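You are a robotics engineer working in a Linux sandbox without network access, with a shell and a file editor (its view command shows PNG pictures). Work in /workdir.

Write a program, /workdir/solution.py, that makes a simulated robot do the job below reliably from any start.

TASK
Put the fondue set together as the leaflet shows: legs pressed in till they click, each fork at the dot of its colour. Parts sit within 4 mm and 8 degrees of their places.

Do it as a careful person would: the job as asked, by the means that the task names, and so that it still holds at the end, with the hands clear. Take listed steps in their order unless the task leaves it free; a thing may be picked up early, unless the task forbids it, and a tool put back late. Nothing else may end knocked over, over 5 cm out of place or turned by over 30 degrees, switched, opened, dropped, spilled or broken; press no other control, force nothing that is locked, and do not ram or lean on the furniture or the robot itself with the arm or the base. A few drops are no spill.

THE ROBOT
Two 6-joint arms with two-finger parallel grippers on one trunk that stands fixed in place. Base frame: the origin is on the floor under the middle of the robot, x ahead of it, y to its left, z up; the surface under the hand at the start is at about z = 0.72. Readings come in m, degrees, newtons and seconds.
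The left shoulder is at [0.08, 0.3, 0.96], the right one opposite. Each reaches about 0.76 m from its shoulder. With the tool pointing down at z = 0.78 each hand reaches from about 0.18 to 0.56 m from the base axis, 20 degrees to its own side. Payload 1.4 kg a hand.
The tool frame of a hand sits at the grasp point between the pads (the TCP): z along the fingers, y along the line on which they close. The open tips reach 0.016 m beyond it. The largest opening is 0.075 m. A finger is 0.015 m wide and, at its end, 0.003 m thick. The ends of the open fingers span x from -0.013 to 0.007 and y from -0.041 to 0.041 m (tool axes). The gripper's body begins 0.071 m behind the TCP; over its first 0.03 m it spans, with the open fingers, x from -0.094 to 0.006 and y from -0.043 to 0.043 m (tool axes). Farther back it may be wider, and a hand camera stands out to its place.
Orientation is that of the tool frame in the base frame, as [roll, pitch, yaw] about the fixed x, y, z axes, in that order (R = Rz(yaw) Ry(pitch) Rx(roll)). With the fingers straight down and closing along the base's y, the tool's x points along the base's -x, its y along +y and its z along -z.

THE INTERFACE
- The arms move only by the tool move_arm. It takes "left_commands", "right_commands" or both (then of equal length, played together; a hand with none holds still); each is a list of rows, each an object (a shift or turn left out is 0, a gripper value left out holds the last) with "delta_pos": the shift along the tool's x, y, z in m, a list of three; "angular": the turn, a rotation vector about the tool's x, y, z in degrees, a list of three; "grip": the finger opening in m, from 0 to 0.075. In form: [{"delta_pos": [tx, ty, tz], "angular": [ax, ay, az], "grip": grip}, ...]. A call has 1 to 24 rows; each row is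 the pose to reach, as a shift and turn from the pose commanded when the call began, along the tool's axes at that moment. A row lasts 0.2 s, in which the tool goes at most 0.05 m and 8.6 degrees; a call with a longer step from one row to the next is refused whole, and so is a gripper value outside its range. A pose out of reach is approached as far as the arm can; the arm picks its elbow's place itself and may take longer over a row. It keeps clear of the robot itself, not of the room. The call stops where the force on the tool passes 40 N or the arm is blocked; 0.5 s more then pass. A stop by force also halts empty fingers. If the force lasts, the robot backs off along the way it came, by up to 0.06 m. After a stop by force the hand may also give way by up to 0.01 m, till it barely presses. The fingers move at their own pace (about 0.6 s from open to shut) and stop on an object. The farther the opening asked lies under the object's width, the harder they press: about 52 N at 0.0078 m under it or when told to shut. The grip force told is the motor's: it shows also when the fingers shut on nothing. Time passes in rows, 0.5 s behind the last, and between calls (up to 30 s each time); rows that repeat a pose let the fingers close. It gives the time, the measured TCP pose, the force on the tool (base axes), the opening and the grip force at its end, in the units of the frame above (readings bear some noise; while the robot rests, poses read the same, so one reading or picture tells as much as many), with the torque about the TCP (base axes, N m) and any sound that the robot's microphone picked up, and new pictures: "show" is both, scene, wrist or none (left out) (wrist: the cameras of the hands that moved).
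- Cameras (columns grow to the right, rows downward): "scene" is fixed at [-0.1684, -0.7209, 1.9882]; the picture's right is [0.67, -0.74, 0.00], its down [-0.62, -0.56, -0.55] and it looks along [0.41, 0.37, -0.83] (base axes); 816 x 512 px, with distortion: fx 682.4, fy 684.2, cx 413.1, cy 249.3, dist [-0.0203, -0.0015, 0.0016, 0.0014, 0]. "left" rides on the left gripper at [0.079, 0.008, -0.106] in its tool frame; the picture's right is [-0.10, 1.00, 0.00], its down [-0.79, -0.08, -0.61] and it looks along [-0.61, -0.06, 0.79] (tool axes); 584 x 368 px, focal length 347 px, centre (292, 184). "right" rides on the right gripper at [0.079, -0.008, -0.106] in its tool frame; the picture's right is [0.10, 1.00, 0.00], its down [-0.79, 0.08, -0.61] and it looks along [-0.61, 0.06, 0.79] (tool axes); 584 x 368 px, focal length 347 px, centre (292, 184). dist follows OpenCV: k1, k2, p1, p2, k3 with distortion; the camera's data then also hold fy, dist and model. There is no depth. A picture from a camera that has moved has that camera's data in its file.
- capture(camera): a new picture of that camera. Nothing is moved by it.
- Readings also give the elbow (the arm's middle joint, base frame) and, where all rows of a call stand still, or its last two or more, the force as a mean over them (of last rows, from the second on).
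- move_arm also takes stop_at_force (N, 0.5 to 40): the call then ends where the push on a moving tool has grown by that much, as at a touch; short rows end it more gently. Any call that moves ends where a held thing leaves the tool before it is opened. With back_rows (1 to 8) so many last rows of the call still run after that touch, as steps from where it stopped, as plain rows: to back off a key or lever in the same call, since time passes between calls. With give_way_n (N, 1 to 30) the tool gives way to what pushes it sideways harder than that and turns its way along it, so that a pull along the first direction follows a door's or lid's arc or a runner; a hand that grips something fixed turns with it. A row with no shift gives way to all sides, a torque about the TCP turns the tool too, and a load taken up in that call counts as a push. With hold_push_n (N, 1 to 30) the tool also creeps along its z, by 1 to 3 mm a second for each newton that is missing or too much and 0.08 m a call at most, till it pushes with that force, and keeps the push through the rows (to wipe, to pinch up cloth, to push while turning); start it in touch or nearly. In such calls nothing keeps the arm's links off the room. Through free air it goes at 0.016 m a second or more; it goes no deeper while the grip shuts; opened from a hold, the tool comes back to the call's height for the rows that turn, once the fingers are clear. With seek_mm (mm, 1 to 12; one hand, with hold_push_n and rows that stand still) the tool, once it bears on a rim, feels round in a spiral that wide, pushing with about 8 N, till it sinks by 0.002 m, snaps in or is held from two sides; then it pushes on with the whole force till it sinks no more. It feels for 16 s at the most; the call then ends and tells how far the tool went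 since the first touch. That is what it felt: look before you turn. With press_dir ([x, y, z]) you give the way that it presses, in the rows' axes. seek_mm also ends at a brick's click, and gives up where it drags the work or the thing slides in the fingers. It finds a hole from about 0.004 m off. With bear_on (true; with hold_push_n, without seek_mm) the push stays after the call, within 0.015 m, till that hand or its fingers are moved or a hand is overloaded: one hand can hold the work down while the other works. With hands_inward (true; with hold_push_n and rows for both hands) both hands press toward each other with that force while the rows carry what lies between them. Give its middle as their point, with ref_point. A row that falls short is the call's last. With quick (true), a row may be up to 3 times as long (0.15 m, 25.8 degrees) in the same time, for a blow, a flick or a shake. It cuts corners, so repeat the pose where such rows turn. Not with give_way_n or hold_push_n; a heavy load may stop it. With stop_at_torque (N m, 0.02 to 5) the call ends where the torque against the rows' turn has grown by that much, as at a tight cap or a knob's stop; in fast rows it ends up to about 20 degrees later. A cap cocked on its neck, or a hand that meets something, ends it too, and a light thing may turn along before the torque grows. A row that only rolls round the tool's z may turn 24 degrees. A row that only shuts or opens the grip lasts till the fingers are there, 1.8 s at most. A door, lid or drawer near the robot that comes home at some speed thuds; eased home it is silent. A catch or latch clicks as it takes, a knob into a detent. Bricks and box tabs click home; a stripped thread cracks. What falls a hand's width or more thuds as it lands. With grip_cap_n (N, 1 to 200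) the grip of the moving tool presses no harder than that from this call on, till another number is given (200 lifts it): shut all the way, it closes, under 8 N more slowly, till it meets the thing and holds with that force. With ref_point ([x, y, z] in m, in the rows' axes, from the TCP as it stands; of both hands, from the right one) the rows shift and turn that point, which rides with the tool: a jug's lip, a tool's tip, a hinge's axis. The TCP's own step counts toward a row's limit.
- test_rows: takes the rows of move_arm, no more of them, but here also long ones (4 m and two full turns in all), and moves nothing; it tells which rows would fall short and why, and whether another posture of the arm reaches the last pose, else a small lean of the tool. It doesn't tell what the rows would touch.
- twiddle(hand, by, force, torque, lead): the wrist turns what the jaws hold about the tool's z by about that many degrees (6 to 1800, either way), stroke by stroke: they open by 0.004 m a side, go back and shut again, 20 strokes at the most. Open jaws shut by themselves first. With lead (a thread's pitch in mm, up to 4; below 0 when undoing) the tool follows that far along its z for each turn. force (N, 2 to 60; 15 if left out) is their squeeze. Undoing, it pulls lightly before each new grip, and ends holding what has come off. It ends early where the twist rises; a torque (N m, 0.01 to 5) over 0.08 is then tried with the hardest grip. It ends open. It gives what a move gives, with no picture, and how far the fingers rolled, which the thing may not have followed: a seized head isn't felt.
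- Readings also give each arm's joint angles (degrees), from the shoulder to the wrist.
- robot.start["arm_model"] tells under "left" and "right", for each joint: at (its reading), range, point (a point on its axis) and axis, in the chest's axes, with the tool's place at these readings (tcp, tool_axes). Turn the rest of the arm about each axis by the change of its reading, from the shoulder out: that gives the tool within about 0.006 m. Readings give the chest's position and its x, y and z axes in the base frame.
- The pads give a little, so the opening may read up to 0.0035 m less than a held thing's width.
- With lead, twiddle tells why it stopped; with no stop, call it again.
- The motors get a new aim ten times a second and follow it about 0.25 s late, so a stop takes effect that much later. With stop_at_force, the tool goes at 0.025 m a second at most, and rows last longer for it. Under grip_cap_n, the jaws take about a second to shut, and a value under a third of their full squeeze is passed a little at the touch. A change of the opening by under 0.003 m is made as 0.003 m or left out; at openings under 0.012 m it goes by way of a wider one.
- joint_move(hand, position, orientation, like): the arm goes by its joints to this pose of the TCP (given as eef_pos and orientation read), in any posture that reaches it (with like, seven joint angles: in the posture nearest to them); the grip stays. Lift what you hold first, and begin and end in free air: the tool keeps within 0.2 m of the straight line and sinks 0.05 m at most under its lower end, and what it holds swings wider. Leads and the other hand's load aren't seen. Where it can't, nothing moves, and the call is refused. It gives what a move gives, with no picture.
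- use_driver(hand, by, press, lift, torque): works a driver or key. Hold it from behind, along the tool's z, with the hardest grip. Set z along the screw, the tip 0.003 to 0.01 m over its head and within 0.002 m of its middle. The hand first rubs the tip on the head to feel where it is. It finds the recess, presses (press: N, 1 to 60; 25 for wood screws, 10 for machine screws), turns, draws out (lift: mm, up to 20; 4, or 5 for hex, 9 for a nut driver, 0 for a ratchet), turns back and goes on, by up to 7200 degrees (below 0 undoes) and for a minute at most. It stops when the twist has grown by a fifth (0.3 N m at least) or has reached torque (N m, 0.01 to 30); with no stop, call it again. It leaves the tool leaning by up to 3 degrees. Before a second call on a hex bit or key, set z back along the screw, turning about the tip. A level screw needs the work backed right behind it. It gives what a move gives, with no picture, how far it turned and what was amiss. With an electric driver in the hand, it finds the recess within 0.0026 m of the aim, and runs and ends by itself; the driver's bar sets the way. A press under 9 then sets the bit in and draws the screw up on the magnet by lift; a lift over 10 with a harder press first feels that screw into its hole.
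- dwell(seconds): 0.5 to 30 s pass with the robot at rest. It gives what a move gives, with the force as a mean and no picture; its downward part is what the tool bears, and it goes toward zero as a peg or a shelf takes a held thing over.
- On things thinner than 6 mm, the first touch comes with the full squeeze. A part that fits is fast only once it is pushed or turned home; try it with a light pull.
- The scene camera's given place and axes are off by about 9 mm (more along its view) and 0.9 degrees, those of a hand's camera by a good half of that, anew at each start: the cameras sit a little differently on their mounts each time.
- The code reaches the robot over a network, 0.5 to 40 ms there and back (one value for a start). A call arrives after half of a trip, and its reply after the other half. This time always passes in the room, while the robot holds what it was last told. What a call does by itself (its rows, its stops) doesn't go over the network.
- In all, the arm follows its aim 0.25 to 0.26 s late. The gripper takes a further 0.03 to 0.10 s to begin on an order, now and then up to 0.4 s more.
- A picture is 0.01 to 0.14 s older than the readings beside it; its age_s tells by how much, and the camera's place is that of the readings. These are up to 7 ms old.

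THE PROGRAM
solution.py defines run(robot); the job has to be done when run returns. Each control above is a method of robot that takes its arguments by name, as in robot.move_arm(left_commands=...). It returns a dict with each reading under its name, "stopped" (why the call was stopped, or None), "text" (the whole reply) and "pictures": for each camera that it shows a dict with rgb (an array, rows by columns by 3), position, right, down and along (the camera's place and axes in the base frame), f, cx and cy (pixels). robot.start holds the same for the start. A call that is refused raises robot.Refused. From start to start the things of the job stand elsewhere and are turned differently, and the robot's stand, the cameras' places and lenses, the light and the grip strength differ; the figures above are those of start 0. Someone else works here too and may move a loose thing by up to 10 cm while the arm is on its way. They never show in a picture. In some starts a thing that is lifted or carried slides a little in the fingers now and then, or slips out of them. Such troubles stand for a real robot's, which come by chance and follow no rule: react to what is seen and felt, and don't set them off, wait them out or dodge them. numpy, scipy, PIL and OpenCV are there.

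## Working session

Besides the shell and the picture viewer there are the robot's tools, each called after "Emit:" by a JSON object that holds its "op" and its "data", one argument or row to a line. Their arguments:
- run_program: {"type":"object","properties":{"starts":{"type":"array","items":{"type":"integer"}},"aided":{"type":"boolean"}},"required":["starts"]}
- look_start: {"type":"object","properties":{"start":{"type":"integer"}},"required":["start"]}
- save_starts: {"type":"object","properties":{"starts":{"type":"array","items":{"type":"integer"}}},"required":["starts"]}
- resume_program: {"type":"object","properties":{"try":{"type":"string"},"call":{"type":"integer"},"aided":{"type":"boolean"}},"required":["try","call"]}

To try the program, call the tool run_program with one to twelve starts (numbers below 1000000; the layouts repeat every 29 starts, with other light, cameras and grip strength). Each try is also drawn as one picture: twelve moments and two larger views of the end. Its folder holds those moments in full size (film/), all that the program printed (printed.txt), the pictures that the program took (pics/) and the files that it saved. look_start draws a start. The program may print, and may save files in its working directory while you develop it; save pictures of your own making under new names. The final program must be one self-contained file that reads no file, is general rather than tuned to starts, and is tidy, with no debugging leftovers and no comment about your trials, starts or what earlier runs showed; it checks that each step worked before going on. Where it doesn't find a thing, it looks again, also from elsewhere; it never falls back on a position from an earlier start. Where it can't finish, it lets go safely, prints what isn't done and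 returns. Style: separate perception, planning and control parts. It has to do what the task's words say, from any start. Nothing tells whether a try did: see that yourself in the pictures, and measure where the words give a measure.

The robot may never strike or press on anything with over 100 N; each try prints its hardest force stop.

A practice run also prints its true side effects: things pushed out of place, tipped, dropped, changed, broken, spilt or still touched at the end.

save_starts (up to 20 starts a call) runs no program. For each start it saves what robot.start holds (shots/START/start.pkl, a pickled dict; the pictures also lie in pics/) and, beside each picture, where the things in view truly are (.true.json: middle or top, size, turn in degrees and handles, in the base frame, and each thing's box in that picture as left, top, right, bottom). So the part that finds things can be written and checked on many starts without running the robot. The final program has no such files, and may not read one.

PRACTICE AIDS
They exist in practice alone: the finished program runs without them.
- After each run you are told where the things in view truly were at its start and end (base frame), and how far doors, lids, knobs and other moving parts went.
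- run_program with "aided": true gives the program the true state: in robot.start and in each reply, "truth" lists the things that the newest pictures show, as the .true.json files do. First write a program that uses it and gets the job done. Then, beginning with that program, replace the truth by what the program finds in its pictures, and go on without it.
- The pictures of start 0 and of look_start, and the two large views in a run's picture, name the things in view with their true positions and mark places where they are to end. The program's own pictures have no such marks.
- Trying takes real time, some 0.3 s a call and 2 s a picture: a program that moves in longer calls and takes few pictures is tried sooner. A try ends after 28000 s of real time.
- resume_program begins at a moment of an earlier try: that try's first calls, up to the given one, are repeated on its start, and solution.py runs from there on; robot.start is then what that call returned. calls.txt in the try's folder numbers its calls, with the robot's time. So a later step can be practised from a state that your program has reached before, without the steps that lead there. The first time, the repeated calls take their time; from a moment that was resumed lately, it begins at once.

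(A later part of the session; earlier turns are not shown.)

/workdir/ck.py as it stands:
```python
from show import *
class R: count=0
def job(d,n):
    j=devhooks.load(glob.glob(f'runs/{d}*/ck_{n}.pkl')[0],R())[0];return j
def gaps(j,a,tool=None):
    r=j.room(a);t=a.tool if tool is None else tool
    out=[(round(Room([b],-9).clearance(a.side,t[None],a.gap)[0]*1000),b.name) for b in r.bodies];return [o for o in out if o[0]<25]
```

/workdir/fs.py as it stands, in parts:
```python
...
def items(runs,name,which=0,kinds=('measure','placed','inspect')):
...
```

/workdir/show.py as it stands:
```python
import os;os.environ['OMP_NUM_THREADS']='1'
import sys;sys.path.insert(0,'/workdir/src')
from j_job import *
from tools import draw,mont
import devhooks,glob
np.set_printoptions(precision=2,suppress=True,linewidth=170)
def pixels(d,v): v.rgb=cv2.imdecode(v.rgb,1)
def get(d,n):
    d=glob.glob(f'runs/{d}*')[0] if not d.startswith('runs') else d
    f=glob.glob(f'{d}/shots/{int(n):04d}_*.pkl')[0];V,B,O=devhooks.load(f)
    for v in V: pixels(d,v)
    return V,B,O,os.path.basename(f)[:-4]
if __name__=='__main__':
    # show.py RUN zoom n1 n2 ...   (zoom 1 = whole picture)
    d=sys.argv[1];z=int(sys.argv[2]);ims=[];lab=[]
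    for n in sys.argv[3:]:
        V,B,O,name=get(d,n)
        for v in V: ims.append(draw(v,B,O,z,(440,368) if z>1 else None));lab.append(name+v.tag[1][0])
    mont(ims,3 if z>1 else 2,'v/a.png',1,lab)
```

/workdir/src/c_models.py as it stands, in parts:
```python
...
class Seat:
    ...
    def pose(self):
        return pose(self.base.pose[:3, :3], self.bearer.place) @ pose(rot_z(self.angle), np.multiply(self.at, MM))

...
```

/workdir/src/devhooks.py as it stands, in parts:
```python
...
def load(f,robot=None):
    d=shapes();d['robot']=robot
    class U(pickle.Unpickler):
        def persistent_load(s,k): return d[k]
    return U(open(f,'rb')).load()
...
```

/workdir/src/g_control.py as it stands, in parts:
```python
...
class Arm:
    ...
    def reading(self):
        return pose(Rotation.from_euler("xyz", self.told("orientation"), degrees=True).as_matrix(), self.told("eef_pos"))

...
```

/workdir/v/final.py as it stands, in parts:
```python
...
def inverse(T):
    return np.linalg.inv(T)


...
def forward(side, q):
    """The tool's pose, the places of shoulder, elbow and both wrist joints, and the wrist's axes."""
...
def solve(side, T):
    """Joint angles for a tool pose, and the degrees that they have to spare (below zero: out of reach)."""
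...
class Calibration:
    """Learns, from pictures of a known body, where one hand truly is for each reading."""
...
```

View /workdir/v/a.png

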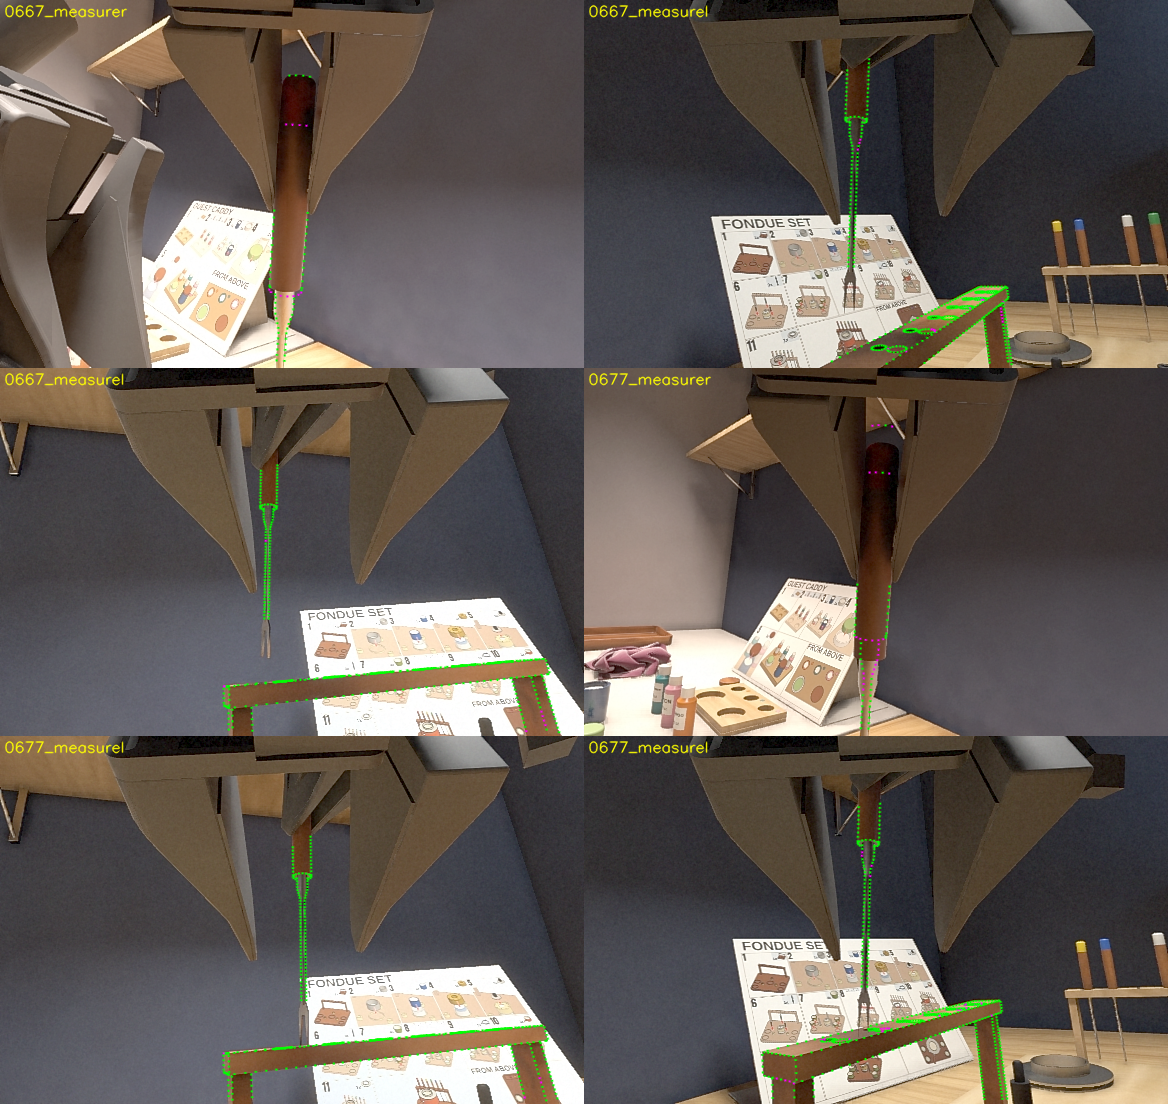

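```bash
cd /workdir; ./rw 024_start81 600 608 left; ./rw 024_start86 666 679 left; grep -E '^(606|672) ' runs/024_start8[16]/raw.txt | cut -c1-600; cat runs/024_start86/calls.txt | sed -n '670,674p' | cut -c1-200; ls runs/024_start86/film runs/024_start86/pics | head -30
```

```text
602 {}[(l,8)]None [0.4265,-0.0711,0.9896] [2.8,-2.7,0.6] 0.065
603 {}[(l,6)]None [0.3999,-0.1178,0.9295] [-0.9,2.0,-0.9] 0.065
605 {}[(r,5)]None [0.4001,-0.1178,0.9297] [-0.2,1.0,0.1] 0.065
606 {}[(r,7)]None [0.4001,-0.1178,0.9297] [0.2,2.1,0.1] 0.065
607 {}[(r,8)]None [0.4001,-0.1179,0.9297] [-0.1,-0.1,1.0] 0.065
608 {hold_push_n:3}[(r,8)]None [0.4001,-0.1179,0.9297] [-0.5,0.5,0.8] 0.065
666 {}[(l,6)]None [0.445,0.0977,0.9064] [0.1,0.3,1.6] 0.0405
668 {}[(r,13)]None [0.4449,0.0978,0.9061] [-0.6,0.3,0.8] 0.0405
669 {}[(r,11)]None [0.4448,0.0978,0.906] [-0.6,0.2,0.7] 0.0405
670 {}[(r,14)]None [0.4448,0.0978,0.9059] [-0.5,0.2,1.2] 0.0405
671 {}[(r,14)]None [0.445,0.0978,0.9058] [-0.4,-0.1,0.2] 0.0405
672 {}[(r,18)]None [0.445,0.0979,0.9057] [-0.2,0.1,0.7] 0.0405
675 {}[(l,5)]None [0.4401,0.1207,0.9196] [0.0,-0.2,-1.4] 0.0405
676 {}[(l,5)]None [0.4841,0.1163,0.9153] [-1.7,-0.1,-0.1] 0.0405
678 {}[(r,15)]None [0.4843,0.1163,0.9154] [-2.1,0.0,0.1] 0.0405
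679 {}[(r,18)]stoppedinrow13(righthand):thearmwasblocked;thecomm [0.4844,0.1162,0.9157] [-0.2,-0.6,0.3] 0.0405
runs/024_start81/raw.txt:606 move_arm {} [('r', 7)] None | t: 913.9 ; left_eef_pos: [0.4001, -0.1178, 0.9297] ; left_force: [0.2, 2.1, 0.1] ; left_finger_gap: 0.065 ; left_grip_force: 0.0 ; right_eef_pos: [0.5922, -0.202, 0.9934] ; right_force: [1.2, -0.3, 20.2] ; right_finger_gap: 0.0131 ; right_grip_force: 52.6
runs/024_start86/raw.txt:606 move_arm {} [('l', 4)] None | t: 962.1 ; left_eef_pos: [0.1695, 0.1102, 0.908] ; left_force: [0.9, 0.8, 0.6] ; left_finger_gap: 0.0656 ; left_grip_force: 0.1 ; right_eef_pos: [0.3228, 0.1136, 0.8048] ; right_force: [-1.0, -2.0, 0.2] ; right_finger_gap: 0.0523 ; right_grip_force: 53.8 ; stops so far: 1, the hardest at 40 N
runs/024_start86/raw.txt:672 move_arm {} [('r', 18)] None | t: 1083.8 ; left_eef_pos: [0.445, 0.0979, 0.9057] ; left_force: [-0.2, 0.1, 0.7] ; left_finger_gap: 0.0405 ; left_grip_force: 0.1 ; right_eef_pos: [0.5193, 0.0623, 1.0382] ; right_force: [-1.4, 0.0, 15.7] ; right_finger_gap: 0.0128 ; right_grip_force: 54.9 ; stops so far: 2, the hardest at 40 N
670 1076.3 s move_arm
671 1079.6 s move_arm
672 1083.8 s move_arm
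673 1083.8 s capture
674 1083.8 s capture
runs/024_start86/film:
00_0s.png
01_46s.png
02_82s.png
03_146s.png
04_204s.png
05_291s.png
06_362s.png
07_505s.png
08_696s.png
09_859s.png
10_1004s.png
11_1172s.png

runs/024_start86/pics:
000_left.json
000_left.png
000_right.json
000_right.png
000_scene.json
000_scene.png
004_right.json
004_right.png
007_right.json
007_right.png
009_right.json
009_right.png
012_right.json
012_right.png
014_right.json
```

```bash
cd /workdir; cat > d6.py <<'E'
from ck import *
for run,ck,ns in (('024_start81',618,(550,604,610)),('024_start86',712,(667,677,684,696))):
    j=job(run,ck);a=j.arms['right'];print('offsets',a.calibration.weights[1:7]*Calibration.OFFSETS)
    for n in ns:
        V,B,O,_=get(run,n);T=V[0].pose@inverse(a.mount);r=a.calibration.reading(T)
        q,sl=solve('right',r);print(n,r[:3,3],q,sl,'true',solve('right',T)[0],'elbow',forward('right',q)[1][1])
import pickle
s=pickle.load(open('shots/0/start.pkl','rb'));print([(k,v) for k,v in s['arm_model']['right'].items() if k!='joints'][:0],[x['range'] for x in s['arm_model']['right']['joints']])
E
python3 d6.py
```

```text
offsets [ 0.35  0.03 -0.05 -0.22  0.69 -0.13]
550 [ 0.55 -0.21  1.06] [10.97 25.97 61.43 52.92 92.83  4.18] 35.084746406190085 true [11.26 25.03 62.23 52.98 93.46  3.86] elbow [ 0.19 -0.27  1.2 ]
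604 [ 0.55 -0.21  1.02] [10.98 24.1  73.42 41.64 92.41  3.9 ] 46.362999015484654 true [11.24 23.25 74.07 41.78 93.03  3.56] elbow [ 0.19 -0.28  1.2 ]
610 [ 0.54 -0.21  0.93] [11.25 28.74 83.44 34.89 92.45  4.16] 53.10797517504711 true [11.47 27.97 84.02 34.92 93.08  3.81] elbow [ 0.2  -0.27  1.19]
offsets [ 0.42 -0.08  0.06  3.98  1.18 -1.91]
667 [0.55 0.08 1.06] [36.93 42.6  45.02 33.73 85.53 -1.02] 20.58421156940815 true [36.69 47.77 36.82 41.39 86.6  -3.78] elbow [ 0.22 -0.18  1.15]
677 [0.52 0.06 1.04] [36.76 28.74 73.84 17.53 84.3  -0.78] 70.47297359756197 true [36.43 31.93 69.86 22.93 85.28 -3.59] elbow [ 0.18 -0.21  1.19]
684 [0.51 0.05 1.04] [36.38 21.56 89.63  1.27 83.91 -0.21] 81.910830554541 true [35.99 24.49 86.35  6.27 84.71 -3.  ] elbow [ 0.15 -0.23  1.21]
696 [0.46 0.01 1.  ] [36.21 34.52 58.84 53.46 84.74 -0.86] 34.539856553380915 true [35.88 38.08 53.94 59.11 86.18 -3.7 ] elbow [ 0.2  -0.2   1.18]Traceback (most recent call last):
  File "/workdir/d6.py", line 8, in <module>
    s=pickle.load(open('shots/0/start.pkl','rb'));print([(k,v) for k,v in s['arm_model']['right'].items() if k!='joints'][:0],[x['range'] for x in s['arm_model']['right']['joints']])
                                                                                                                                                   ~~~~~~~~~~~~~~~~~~~~~~~^^^^^^^^^^
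KeyError: 'joints'
```

```bash
cd /workdir; python3 show.py 024_start81 1 604 610; ./rw 024_start81 596 601
```

```text
597 {}[(r,3)]None [0.5531,-0.2054,1.0453] [0.0,0.0,-1.7] 0.0128
598 {hold_push_n:2.5}[(r,8)]None [0.553,-0.2047,1.023] [2.6,0.2,0.8] 0.0128
599 {}[(r,1)]None [0.5531,-0.2055,1.0187] [2.7,-0.4,3.6] 0.0128
```

View /workdir/v/a.png

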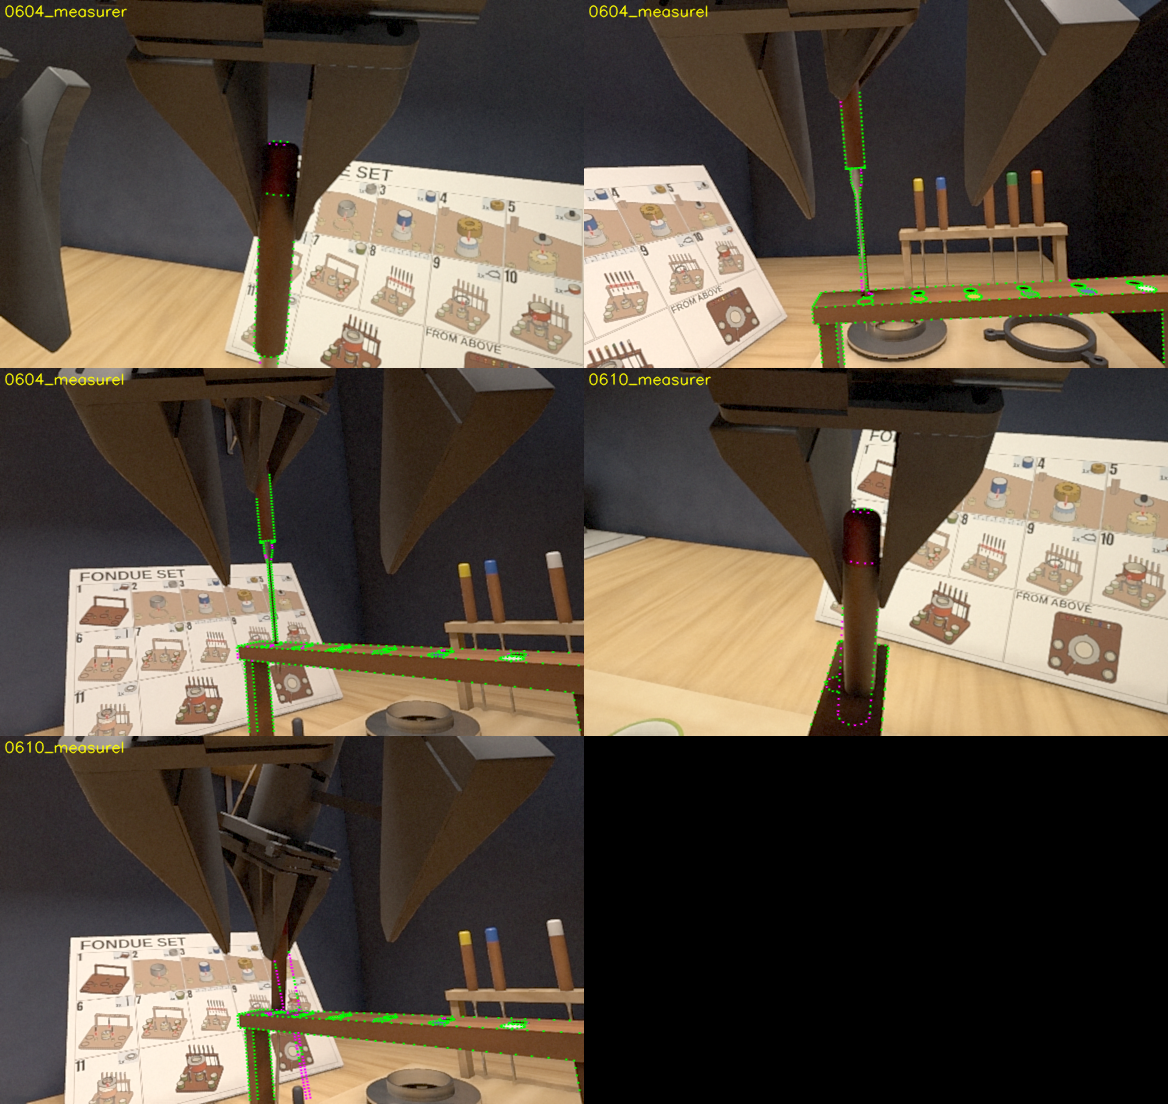

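```bash
cd /workdir; awk -F'[][]' '$2>=467 && $2<=480' runs/024_start82/log.txt | cut -c1-115; ./rw 024_start82 470 478 left; awk -F'[][]' '($2>=453 && $2<=461)||($2>=472 && $2<=488)||($2>=526 && $2<=540)' runs/024_start86/log.txt | cut -c1-115; ./rw 024_start86 456 461; ./rw 024_start86 476 488; ./rw 024_start86 531 540; ls runs/024_start86/shots | awk -F_ '$1>450 && $1<545' | xargs
```

```text
[467] CHECKPOINT haul cpu 154 t 711
[467] ==== cup left 7.08 from [738.7,14.2,720.6] lean 58.47 grip [-23.9,0.0,43.1] open 73.00
[471] inspect cup 0.74 moved [1.0,0.7,0.9] tilt 1.67 bias [0.0,0.0,0.0]
[474] inspect cup 0.82 moved [-2.0,0.4,0.3] tilt 0.51 bias [0.0,0.0,0.0]
[475] at grip [-0.5,0.1,0.4] [-3.6,1.7,2.0]
[476] gap 0.00 53.00 36.80 [2.0,-0.3,-0.2]
[478] Trouble the fingers did not close on the cup
[479] CHECKPOINT trouble cpu 159 t 736
470 {}[(l,23)]None [0.7011,0.0429,0.7921] [-5.3,1.3,2.1] 0.0725
472 {}[(l,1)]None [0.7034,0.0442,0.7911] [-6.1,1.9,1.5] 0.0725
473 {}[(l,7)]None [0.7153,0.0363,0.7778] [-5.5,2.2,0.1] 0.0725
475 {}[(l,8)]None [0.7169,0.0316,0.7728] [-3.6,1.7,2.0] 0.0725
476 {}[(l,1)]None [0.7164,0.0323,0.7702] [2.0,-0.3,-0.2] 0.0
477 {}[(l,1)]None [0.7137,0.033,0.765] [3.4,-0.5,-1.4] 0.0727
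478 {}[(l,11)]None [0.6991,0.0443,0.7961] [5.1,-2.4,0.0] 0.0727
[453] inspect cup 0.80 moved [0.1,2.7,2.1] tilt 16.76 bias [0.0,0.0,0.0]
[453] ==== cup right 1.91 from [676.6,-85.2,727.8] lean 50.60 grip [-2.3,0.0,31.6] open 73.00
[456] inspect cup 0.74 moved [1.3,-5.5,1.1] tilt 17.53 bias [0.0,0.0,0.0]
[461] Trouble the right hand was stopped: stopped in row 8 (right hand): the force on the tool passed its limit at 
[472]   finding 0.78 [676.6,-88.4,725.9] 17.18
[472] FOUND cup 0.78 [676.6,-88.4,725.9] 17.18
[472] ==== cup right 1.73 from [676.6,-88.4,725.9] lean 49.23 grip [-2.3,0.0,31.6] open 73.00
[477] inspect cup 0.78 moved [-0.1,1.8,1.9] tilt 17.91 bias [0.0,0.0,0.0]
[482] inspect cup 0.82 moved [4.8,0.8,-0.1] tilt 18.33 bias [0.0,0.0,0.0]
[485] at grip [-22.5,-4.8,-5.0] [5.6,1.2,-0.7]
[486] gap 46.60 53.00 55.00 [4.6,0.6,-1.3]
[488] Trouble the fingers did not close on the cup
[526] CHECKPOINT haul cpu 188 t 816
[526] ==== cup right 1.59 from [671.1,-78.9,727.7] lean 44.20 grip [-2.3,0.0,31.6] open 73.00
[531] inspect cup 0.75 moved [1.9,0.1,1.2] tilt 21.49 bias [0.0,0.0,0.0]
[534] inspect cup 0.85 moved [1.7,2.9,-0.7] tilt 22.76 bias [0.0,0.0,0.0]
[537] at grip [-14.9,-3.8,-1.2] [5.8,1.0,-0.7]
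[538] gap 0.00 53.00 38.30 [-5.1,-0.9,1.3]
[540] Trouble the fingers did not close on the cup
457 {}[(r,4)]None [0.6683,-0.1145,0.81] [0.7,0.8,0.6] 0.0731
458 {}[(r,5)]None [0.6736,-0.1046,0.7955] [-5.8,-1.5,0.7] 0.0731
459 {}[(r,8)]stoppedinrow8(righthand):theforceonthetoolpassedits [0.6731,-0.0959,0.7725] [-2.0,-0.6,-0.4] 0.0731
460 {}[(r,1)]None [0.6745,-0.0958,0.7739] [-1.0,-0.9,-2.0] 0.0731
461 {}[(r,6)]None [0.6746,-0.1136,0.821] [1.4,0.5,0.5] 0.0731
476 {}[(r,4)]None [0.6711,-0.1104,0.8076] [0.8,-0.4,0.4] 0.0731
478 {}[(r,5)]None [0.6653,-0.1084,0.8068] [4.4,1.2,-0.5] 0.0731
479 {}[(r,1)]None [0.6655,-0.1079,0.8081] [-3.2,-0.5,-0.2] 0.0731
480 {}[(r,5)]None [0.6718,-0.0981,0.795] [-7.1,-1.2,1.6] 0.0731
481 {}[(r,7)]None [0.6753,-0.0901,0.7793] [-6.0,-1.9,-0.1] 0.0731
483 {}[(r,9)]None [0.6603,-0.0892,0.7663] [3.8,0.0,-1.3] 0.0731
484 {}[(r,12)]None [0.6755,-0.0868,0.7727] [-4.5,-0.7,0.9] 0.0731
485 {}[(r,8)]None [0.6643,-0.0886,0.7658] [5.6,1.2,-0.7] 0.0731
486 {}[(r,1)]None [0.6641,-0.0883,0.766] [4.6,0.6,-1.3] 0.0466
487 {}[(r,1)]None [0.6644,-0.0885,0.7662] [4.3,0.8,-1.0] 0.0726
488 {}[(r,6)]None [0.6667,-0.1068,0.8096] [3.8,0.5,-0.9] 0.0726
532 {}[(r,5)]None [0.6734,-0.0885,0.7988] [-4.6,-1.6,0.9] 0.0733
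533 {}[(r,7)]None [0.6739,-0.079,0.7792] [-4.2,-1.0,0.2] 0.0733
535 {}[(r,10)]None [0.659,-0.0779,0.7636] [5.9,0.8,-1.3] 0.0733
536 {}[(r,11)]None [0.6701,-0.0762,0.7692] [5.6,0.6,-1.1] 0.0733
537 {}[(r,8)]None [0.6684,-0.0755,0.7695] [5.8,1.0,-0.7] 0.0733
538 {}[(r,1)]None [0.6711,-0.0747,0.7758] [-5.1,-0.9,1.3] 0.0
539 {}[(r,1)]None [0.6702,-0.0749,0.7735] [3.1,0.5,-0.2] 0.0732
540 {}[(r,6)]None [0.665,-0.0936,0.8088] [5.1,1.9,-0.1] 0.0732
0453_inspect.pkl 0456_inspect.pkl 0472_search.pkl 0477_inspect.pkl 0482_inspect.pkl 0499_search.pkl 0503_nobase.pkl 0531_inspect.pkl 0534_inspect.pkl
```

```bash
cd /workdir && ls && wc -l src/*.py && cat src/b_arm.py
```

```text
__pycache__
build.py
ck.py
d2.py
d3.py
d4.py
d5.py
d6.py
dev.py
devsolution.py
devworld.py
diag.py
fs.py
kin0.py
layouts.py
lg
mont.py
old
pics
runs
rw
shots
show.py
sim.py
solution.py
src
start0
sub.py
t6.py
t8.py
t9.py
tip.py
tools.py
v
   321 src/a_geometry.py
   246 src/b_arm.py
   311 src/c_models.py
   206 src/d_edges.py
     2 src/devcfg.py
    51 src/devhooks.py
   326 src/e_perception.py
   407 src/f_planning.py
   194 src/g_control.py
   183 src/h_eyes.py
   394 src/i_hands.py
   215 src/j_job.py
  2856 total
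from a_geometry import *

# =============================================================================
# The robot: kinematics, the shape of a hand, and the errors of its readings
# =============================================================================

SIDES = ("left", "right")
SIGN = {"left": -1, "right": 1}
SHOULDER = {"left": np.array([0.06, 0.3, 0.96]), "right": np.array([0.06, -0.3, 0.96])}
JOINT_LOW = np.array([-148, -88, 2, -88, 2, -118.0])
JOINT_HIGH = np.array([173, 118, 175, 88, 178, 118.0])
SHOULDER_OUT, UPPER_ARM, FOREARM, WRIST = 0.02, 0.264, np.array([0.245, 0, 0.06]), 0.0739
WRIST_TO_TCP = np.array([0.0437, 0, 0.1664])
FINGERS_DOWN = np.diag([-1.0, 1.0, -1.0])
OPEN = 0.075
CAMERA_MOUNT = {"left": pose(turn([-28.47, -31.38, 91.60]), [0.0794, 0.0081, -0.106]),
                "right": pose(turn([-30.58, -27.78, 81.25]), [0.0790, -0.0078, -0.106])}


def other(side):
    return "left" if side == "right" else "right"


def attitude(azimuth, tilt, roll=0.0):
    """Fingers leaning out by tilt toward the azimuth; without roll they close level."""
    return rot_z(azimuth) @ rot_y(-tilt) @ rot_z(roll) @ FINGERS_DOWN


def forward(side, q):
    """The tool's pose, the places of shoulder, elbow and both wrist joints, and the wrist's axes."""
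    s, q = SIGN[side], np.moveaxis(np.asarray(q, float), -1, 0)
    swing = rot_z(s * q[0])
    wrist = swing @ rot_y(q[1] + q[2] + q[3] - 180)
    links = [swing[..., 0] * SHOULDER_OUT, (swing @ rot_y(q[1]))[..., 2] * UPPER_ARM,
             swing @ rot_y(q[1] + q[2] - 90) @ FOREARM, -WRIST * wrist[..., 2]]
    places = SHOULDER[side] + np.cumsum(links, 0)
    R = wrist @ rot_x(-s * (q[4] - 90)) @ rot_z(-s * q[5]) @ FINGERS_DOWN
    return pose(R, places[-1] + R @ WRIST_TO_TCP), places, wrist


def solve(side, T):
    """Joint angles for a tool pose, and the degrees that they have to spare (below zero: out of reach)."""
    s, R = SIGN[side], T[..., :3, :3]
    w = T[..., :3, 3] - R @ WRIST_TO_TCP - SHOULDER[side]
    swing = bearing(w)
    M = rot_z(-swing) @ R @ FINGERS_DOWN
    pitch = np.arctan2(M[..., 0, 2], M[..., 2, 2])
    r, z = np.hypot(w[..., 0], w[..., 1]) - SHOULDER_OUT + WRIST * np.sin(pitch), w[..., 2] + WRIST * np.cos(pitch)
    fore = np.hypot(FOREARM[0], FOREARM[2])
    cosine = (r * r + z * z - UPPER_ARM ** 2 - fore ** 2) / (2 * UPPER_ARM * fore)
    bend = np.arccos(np.clip(cosine, -1, 1))
    lift = np.arctan2(r, z) - np.arctan2(fore * np.sin(bend), UPPER_ARM + fore * np.cos(bend))
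    elbow = bend + np.arctan2(FOREARM[2], FOREARM[0])
    q = np.degrees(np.stack([np.radians(s * swing), lift, elbow, pitch + np.pi - lift - elbow,
                             np.pi / 2 + s * np.arcsin(np.clip(M[..., 1, 2], -1, 1)),
                             -s * np.arctan2(M[..., 1, 0], M[..., 1, 1])], -1))
    slack = np.minimum(q - JOINT_LOW, JOINT_HIGH - q).min(-1)
    return q, np.minimum(slack, (UPPER_ARM + fore - np.hypot(r, z)) / MM + 1.5)


def finger_outline(gap):
    """The edges of the fingers that the hand's own camera sees."""
    shape = Shape()
    for s in (1, -1):
        def at(*corners):
            return [(x, s * (gap / MM / 2 + y), z) for x, y, z in corners]
        shape.line(*at((5.5, 0, 15.4), (-5, 0, 15.5), (-17.3, 0, 1.8), (-43.3, 0, -38.4)))
        shape.line(*at((5.5, 0, 15.4), (5.5, 2.6, 15.4), (7, 6.5, -13.2), (8.7, 21.8, -54.2)))
        shape.block(at((3.5, 0, 14), (-5, 0, 14), (-17, 0, 1), (-43, 0, -39), (3, 0, -57), (3, 2, 5), (3, 15, -57)))
    return shape.box((-90, 7), (-70, 70), (-80, -65), edges=False)


def hand_solid(gap, whole=False):
    """What a hand hides: its fingers and their slide, and with whole also its motor and camera."""
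    shape, half = Shape(), gap / MM / 2
    for s in (1, -1):
        def at(*corners):
            return [(x, s * (half + y), z) for x, y, z in corners]
        waist = [(7, 6.5, -13.2), (7, 0, -13.2), (-27, 0, -13.2)]
        shape.block(at((5.5, 0, 15.6), (-5, 0, 15.6), (5.5, 2.6, 15.6), (-17.3, 0, 1.8), *waist))
        shape.block(at((8.7, 22, -54.2), (9, 24, -66), (9, 0, -66), (-62, 0, -66), (-62, 15, -66), *waist))
    width = max(half + 26, 45)
    shape.box((-94, 10), (-width, width), (-100, -64), edges=False)
    if whole:
        shape.tube((-200, -100), 33, at=(-45, 0), edges="").box((-15, 104), (-24, 24), (-136, -96), edges=False)
    return shape


FINGER_PROFILE = np.array([(5.5, 15.6), (-5, 15.6), (-18, 2), (-35, -18), (-52, -31), (-75, -42), (-96, -46),
                           (-96, -66), (9, -66), (7, -13)], float)       # x and z in the tool's frame, mm


def _finger_points():
    """Points on one finger whose pad lies at y = 0."""
    rim = [np.linspace(a, b, 1 + int(norm(b - a) / (4 if max(a[1], b[1]) > 0 else 8)), endpoint=False)
           for a, b in zip(FINGER_PROFILE, np.roll(FINGER_PROFILE, -1, 0))]
    face = [(x, z) for x in range(-1, -90, -8) for z in (9, 2, -6, -14, -24, -34, -46)
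            if cv2.pointPolygonTest(FINGER_PROFILE.astype(np.float32), (x, z), True) > 3]
    x, z = np.vstack([*rim, face]).T
    thickness = np.interp(z, (-66, -54, -13, 15.6), (25, 22, 6.5, 2.6))
    return np.vstack([np.c_[x, 0 * x, z], np.c_[x, thickness, z]]) * MM


def _hand_balls():
    """Centres and radii of the balls that cover a hand without its fingers."""
    slide = [(x, y, -70, 15) for x in np.linspace(-84, -3, 6) for y in np.linspace(-32, 32, 5)]
    motor = [(-45, 0, z, 32) for z in range(-95, -200, -20)]
    stick = [(x, 0, -122, 10) for x in range(-10, 80, 10)]
    camera = [(*(np.array([79.2, 0, -106]) + rot_y(-38) @ corner), 5)
              for corner in product((-7.5, 0, 7.5), (-16, -5, 5, 16), (-18, -4))]
    return np.array([*slide, *motor, *stick, *camera]) * MM


FINGER_POINTS, HAND_BALLS = _finger_points(), _hand_balls()


def hand_balls(gap):
    """Rows of x, y, z and radius that cover a hand with this opening, in the tool's frame."""
    finger = np.c_[FINGER_POINTS + (0, gap / 2, 0), np.zeros(len(FINGER_POINTS))]
    return np.vstack([finger, finger * (1, -1, 1, 1), HAND_BALLS])


def arm_balls(side, q):
    """For each row of joint angles, the balls that cover the arm from the elbow to the wrist's motor."""
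    _, (_, elbow, knuckle, wrist), axes = forward(side, q)
    centres = [elbow + (knuckle - elbow) * share for share in np.linspace(0, 1, 7)]
    centres += [(knuckle + wrist) / 2, wrist + axes[..., 0] * 0.05, wrist + axes[..., 0] * 0.075]
    centres = np.stack(centres, -2)
    return np.concatenate([centres, np.full(centres.shape[:-1] + (1,), 0.038)], -1)


def trunk(margin):
    """The robot's shoulder plate, mast and shoulders, grown by so many mm."""
    shape = Shape().box((-100, 161 + margin), (-433 - margin, 433 + margin), (790 - margin, 851 + margin), edges=False)
    for at, top, radius in (((-40, 0), 2000, 33), ((60, 300), 1003, 63), ((60, -300), 1003, 63)):
        shape.tube((830, top + margin), radius + margin, at=at, edges="")
    return Body(shape, np.eye(4), "trunk")


TRUNK, KEEP_OUT = trunk(0), trunk(7)      # the robot refuses to take a hand, by its readings, into the latter


def arm_body(side, reading, tool, gap, margin=0.0):
    """The whole arm as one body, for the other arm to keep clear of and as a screen to its camera."""
    shape = hand_solid(gap, whole=True)
    _, places, axes = forward(side, solve(side, reading)[0])
    ends = apply(inverse(reading), [*places, places[-1] + axes[:, 0] * 0.095])
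    for a, b in zip(ends, ends[1:]):
        shape.tube((-25, norm(b - a) / MM + 10), 40 + margin / MM, frame=pose(align(UP, b - a), a), edges="")
    if margin:
        shape.box((-96 - margin / MM, 100 + margin / MM), np.array([-1, 1]) * (gap / 2 + 0.025 + margin) / MM,
                  (-135, -60), edges=False)
    return Body(shape, tool, side + " arm")


class Calibration:
    """Learns, from pictures of a known body, where one hand truly is for each reading."""

    SCATTER = np.r_[[0.8 * MM] * 3, np.radians([0.15] * 3)]    # what the model cannot explain
    OFFSETS = np.array([0.5, 0.35, 0.25, 3.0, 1.5, 2.8])       # how far the joints' zeros may be off
    SAG = np.array([0, -1.2, 0, -4.9, -7.9, 0])                # degrees that a joint gives for a metre of lever
    FOOTING = np.array([[2.25, 0, 0, 4.12, -0.66, 0.08], [-6.97, 0, 0, 0.1, 3.02, -0.57],
                        [-0.79, 0, 0, -0.48, -0.1, 0.15]])     # mm that the readings' origin moves with each zero

    def __init__(self, side):
        self.side = side
        self.mount = CAMERA_MOUNT[side]
        self.weights = np.eye(self.basis(forward(side, [0, 0, 90, 60, 90, 0])[0]).shape[1])[0]
        self.sightings = []

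    def basis(self, T):
        """Pose errors: first the usual one, then those from joint zeros, sag, footing, links and the camera's seat."""
        q = solve(self.side, T)[0]
        s, R, shoulder = SIGN[self.side], T[:3, :3], SHOULDER[self.side]
        _, places, wrist = forward(self.side, q)
        axes = np.array([s * UP, wrist[:, 1], wrist[:, 1], wrist[:, 1], -s * wrist[:, 0], s * R[:, 2]])
        origins = np.array([shoulder, *places, places[-1]])

        def turns(origin, axes):
            return np.radians(np.vstack([np.cross(axes, T[:3, 3] - origin).T, np.transpose(axes)]))

        def shifts(columns):
            return np.vstack([columns * MM, 0 * columns])

        joints, tilts, mirror = turns(origins, axes), turns(shoulder, np.eye(3)[:2]), np.diag([1.0, s, 1.0])
        sag = joints * np.cross(axes, apply(T, [-0.03, 0, -0.1]) - origins)[:, 2]
        usual = sag @ self.SAG - 1.02 * tilts[:, 1] + shifts(mirror) @ (-1.3, -1.5, -1.8)
        links = [rot_z(s * q[0]) @ rot_y(angle) for angle in (q[1], q[1] + q[2])] + [wrist]
        return np.column_stack([usual, (joints + shifts(mirror @ self.FOOTING)) * self.OFFSETS, sag[:, 1:5] * (0.4, 0.4, 1.5, 5),
                                shifts(np.eye(3)) * 1.2, tilts * 0.25, *(shifts(link) * 0.35 for link in links),
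                                shifts(R) * 0.6, turns(apply(T, self.mount[:3, 3]), R.T) * 0.18])

    def truth(self, reading):
        return nudged(reading, self.basis(reading) @ self.weights)

    def reading(self, truth):
        T = truth
        for _ in range(3):
            T = nudged(truth, -self.basis(T) @ self.weights)
        return T

    def note(self, reading, camera, covariance):
        """Records that the camera was found at this pose, so surely, at this reading."""
        truth = camera @ inverse(self.mount)
        doubt = 3 * carried(truth[:3, 3] - camera[:3, 3]) @ covariance @ carried(truth[:3, 3] - camera[:3, 3]).T
        white = np.linalg.inv(np.linalg.cholesky(doubt + np.diag(self.SCATTER ** 2)))
        self.sightings.append([white, self.basis(reading), reading, truth])


def carried(lever):
    """Turns the step of a pose into the step of a point that rides with it at this lever."""
    carry = np.eye(6)
    carry[:3, 3:] = np.cross(np.eye(3), lever).T
    return carry


def learn(calibrations, landmark=None):
    """Fits the arms' errors to their sightings, trusting the odd ones less.

    A landmark, on which all sightings were taken, is shifted and turned on the table to suit them.
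    """
    size = len(calibrations[0].weights) - 1
    total = size * len(calibrations) + 3
    rows = []
    for n, calibration in enumerate(calibrations):
        for white, basis, reading, truth in calibration.sightings:
            A = np.zeros((6, total))
            A[:, n * size:(n + 1) * size] = basis[:, 1:]
            if landmark:
                A[:, -3:] = -carried(truth[:3, 3] - landmark.place)[:, [0, 1, 5]] * (0.03, 0.03, 0.1)
            rows.append((white @ A, white @ (step_between(reading, truth) - basis[:, 0])))
    if not rows:
        return
    A, y = (np.array(column) for column in zip(*rows))
    trust = np.ones(len(rows))
    for _ in range(5):
        weighted = (A * trust[:, None, None]).reshape(-1, total)
        x = np.linalg.solve(np.eye(total) + weighted.T @ A.reshape(-1, total), weighted.T @ y.ravel())
        trust = 1 / (1 + (norm(A @ x - y, axis=1) / 4) ** 4)
    for n, calibration in enumerate(calibrations):
        calibration.weights = np.r_[1, x[n * size:(n + 1) * size]]
    if landmark:
        before, landmark.pose = landmark.pose, nudged(landmark.pose, [0.03 * x[-3], 0.03 * x[-2], 0, 0, 0, 0.1 * x[-1]])
        for calibration in calibrations:
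            for sighting in calibration.sightings:
                sighting[3] = landmark.pose @ inverse(before) @ sighting[3]
```

```bash
cd /workdir && cat src/h_eyes.py
```

```text
from e_perception import *
from g_control import *

# =============================================================================
# Control: going places and looking at things
# =============================================================================

TALL, SMALL = 0.945, 0.785        # heights that nothing on the table, and no loose part but the pot, reaches
SWEEPS = [[("left", 0.33, 0.43, 0, 15, 0.36), ("left", 0.5, 0.42, 0, 30, 0.36), ("left", 0.7, 0.38, 0, 45, 0.36),
           ("left", 0.7, 0.18, 0, 45, 0.36), ("left", 0.68, 0, 0, 50, 0.36), ("right", 0.68, -0.02, 0, 42, 0.36),
           ("right", 0.66, -0.24, 0, 40, 0.36), ("right", 0.5, -0.44, 0, 30, 0.36), ("right", 0.33, -0.48, 0, 20, 0.36)],
          [("right", 0.3, -0.53, -20, 15, 0.3), ("right", 0.45, -0.53, 10, 25, 0.3), ("right", 0.21, -0.3, -50, 15, 0.25),
           ("right", 0.21, -0.05, 20, 25, 0.25), ("right", 0.66, -0.1, 0, 30, 0.27), ("left", 0.7, 0.05, 0, 40, 0.27),
           ("left", 0.21, 0.15, -20, 25, 0.25), ("left", 0.22, 0.3, -50, 15, 0.25)]]
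CIRCLES = [[(True, 0, 20, 0.3), (True, 45, 40, 0.3), (True, -45, 40, 0.3)],
           [(False, 0, 45, 0.3), (False, 30, 30, 0.3), (True, 0, 55, 0.36), (True, 0, 0, 0.24)]]


class Explorer:
    """Moves the arms round what is known of the table, and keeps that knowledge fresh."""

    def __init__(self, robot):
        self.robot, self.link, self.scene = robot, Link(robot), Scene()
        self.arms = {side: Arm(self.link, side) for side in SIDES}

    def room(self, arm):
        """What an arm has to keep clear of; while things are missing, it keeps above them."""
        missing = self.scene.missing()
        floor = TALL if not self.scene.rack else 0.82 if KINDS["pot"] in missing else SMALL if missing else TABLE
        return Room([*self.scene.obstacles(arm.part), *self.arms[other(arm.side)].space()], floor)

    def go(self, arm, tool):
        """Brings the tool to a pose by a clear way."""
        if apart(arm.tool, tool)[0] > 0.08:
            arm.set_bias(np.zeros(6))
        load = arm.part and apply(arm.held, arm.part.shape.skin)
        cruise = 0.775 + arm.tool[2, 3] - arm.part.skin[:, 2].min() if arm.part else 0.81
        corners = route(arm, tool, self.room(arm), arm.gap, load, cruise)
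        if corners is None:
            raise Trouble(f"no clear way for the {arm.side} arm")
        arm.travel(corners, 0.025 if arm.part else 0.035)

    def rest(self, arm):
        """Takes an arm up and out to its own side."""
        out = -30 * SIGN[arm.side]
        tool = pose(attitude(out, 20), SHOULDER[arm.side] + heading(out) * 0.3 + UP * 0.07)
        if apart(arm.tool, tool)[0] > 0.03:
            self.go(arm, tool)

    def make_way(self, arm):
        """Takes the other arm out of this one's way."""
        try:
            self.rest(self.arms[other(arm.side)])
        except Trouble:
            self.rest(arm)
            self.rest(self.arms[other(arm.side)])

    def snap(self, arm, picture=None):
        """A view from a hand's camera, placed by the calibrated readings."""
        picture = picture or self.robot.capture(camera=arm.side)["pictures"][arm.side]
        camera, neighbour = arm.tool @ arm.mount, self.arms[other(arm.side)].body()
        view = View(picture, camera, [(hand_solid(arm.gap), inverse(arm.mount), 1.2 * MM), (TRUNK.shape, inverse(camera), 0),
                                      (neighbour.shape, inverse(camera) @ neighbour.pose, 2 * MM)], arm.wood)
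        view.tag = (self.robot.count, arm.side)  # dev
        return view

    def aim(self, arm, target, distance, direction, *without):
        """Points a hand's camera at a spot, or at some points. Returns whether it could."""
        screens = [*self.scene.things(*without), self.arms[other(arm.side)].body()] if self.scene.rack else ()
        for tool in viewpoints(arm, np.atleast_2d(target), self.room(arm), distance, direction, screens):
            try:
                self.go(arm, tool)
                return True
            except Trouble:
                continue
        return False

    def sight_base(self, arm, view):
        """Adds to an arm's calibration from a view of the base."""
        covariance = orient(view, [self.scene.base], 0.04)
        if covariance is not None:
            arm.calibration.note(arm.reading, view.pose, covariance)
            learn([a.calibration for a in self.arms.values()], self.scene.base)

    def calibrate(self):
        """Finds the base, and from views of it the errors of both arms. Returns the views."""
        left, right = self.arms["left"], self.arms["right"]
        for arm in (left, right):
            arm.calibration.mount = find_mount(arm.side, self.robot.start["pictures"][arm.side], arm.gap)
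        views = [(arm, arm.reading, self.snap(arm, self.robot.start["pictures"][arm.side])) for arm in (left, right)]
        view = views[-1][2]
        for y, swing in ((-0.1, 0), (0.0, 20), (-0.2, -20), (0.1, 0), (-0.1, 30), (None, None)):
            self.scene.base = find_base(view)
            if self.scene.base or y is None:
                break
            self.aim(right, np.array([0.43, y, MAT]), 0.42, looking(25 + swing, 35))
            view = self.snap(right)
        if not self.scene.base:
            raise Trouble("the base is not to be seen")
        self.sight_base(right, view)
        for arm in (right, left):
            self.make_way(arm)
            wishes = [(0, 0, 0, 35), (20, 0, 40, 45), (20, 0, -40, 45), (60, 0, 0, 65), (-50, 70, -15, 15),
                      (-50, -70, 20, 25), (40, 60, 20, 55), (40, -60, -20, 55), (0, 0, 15, 25), (0, 0, -15, 50)]
            for x, y, swing, slant in wishes:
                target = apply(self.scene.base.pose, np.array([x, y, BOARD]) * MM)
                out = bearing(target - SHOULDER[arm.side])
                if len(arm.calibration.sightings) < 7 and self.aim(arm, target, 0.34, looking(out + swing, slant)):
                    views.append((arm, arm.reading, self.snap(arm)))
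                    self.sight_base(arm, views[-1][2])
            if len(arm.calibration.sightings) < 4:
                raise Trouble(f"the {arm.side} camera does not make out the base")
        for arm in (left, right):
            arm.wood = table_tint([view for owner, _, view in views if owner is arm], self.scene.base)
        for arm, reading, view in views:
            view.pose, view.wood = arm.truth_for(reading) @ arm.mount, arm.wood
        return [view for _, _, view in views]

    def sweep(self, spots):
        """Views of spots on the table: rows of the side that looks, x, y from the base, swing, slant and distance."""
        views = []
        for side, x, y, swing, slant, distance in spots:
            arm, target = self.arms[side], np.array([x, self.scene.base.place[1] + y, MAT])
            self.make_way(arm)
            if self.aim(arm, target, distance, looking(bearing(target - SHOULDER[side]) + swing, slant)):
                views.append(self.snap(arm))
        return views

    def circle(self, points, looks):
        """Views of some points: rows of whether the nearer hand looks, swing, slant and distance."""
        middle, views = points.mean(0), []
        far, near = sorted(self.arms.values(), key=lambda arm: -norm(middle - SHOULDER[arm.side]))
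        for is_near, swing, slant, distance in looks:
            arm = near if is_near else far
            self.make_way(arm)
            if self.aim(arm, points, distance, looking(bearing(middle - SHOULDER[arm.side]) + swing, slant)):
                views.append(self.snap(arm))
        return views

    def search(self, part, poses):
        """Finds a part again: from several sides where it was last seen, then all over the table."""
        scene, views = self.scene, []
        spot = np.r_[part.middle[:2], scene.ground([part.middle])] + lattice((0.04, 0.04, 0), 0.04)
        scene.parts.remove(part)
        try:
            for n, looks in enumerate(CIRCLES + SWEEPS):
                views += self.circle(spot, looks) if n < len(CIRCLES) else self.sweep(looks)
                share, T = find_again(views, scene, part.kind, [part.pose, *poses])
                shot('search', views[-6:], [part.at(T)] if share else [], scene.things())  # dev
                if share > (LIKELY if n else SURE):
                    part.pose = T
                    log('FOUND', part.name, share, part.place / MM, tilt_of(part.pose))  # dev
                    return
            raise Trouble(f"the {part.name} is nowhere to be seen")
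        finally:
            scene.parts.append(part)

    def relocate_base(self):
        """Finds the base again after it has been moved."""
        scene, views = self.scene, []
        for looks in CIRCLES:
            views += self.circle(scene.base.middle[None], [(*look[:3], 0.4) for look in looks])
            T = find_fixture(views, scene.things(*scene.assembly()), BASE, scene.base.pose, (0.09, 0.09), 30)
            if T is not None:
                log('BASE moved', (T[:3, 3] - scene.base.place) / MM)  # dev
                scene.move_base(T)
                return
        raise Trouble("the base is not to be seen")

    def survey(self):
        """Finds everything, looking into more corners as long as something is missing."""
        views = self.calibrate()
        for spots in SWEEPS:
            views += self.sweep(spots)
            if not self.scene.rack:
                find_fixtures(views, self.scene)
            if self.scene.rack:
                find_parts(views, self.scene)
            if not self.scene.missing():
                shot('survey', views, self.scene.things())  # dev
                return
        shot('survey', views, self.scene.things())  # dev
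        raise Trouble(f"not to be seen: {', '.join(kind.name for kind in self.scene.missing())}")
```

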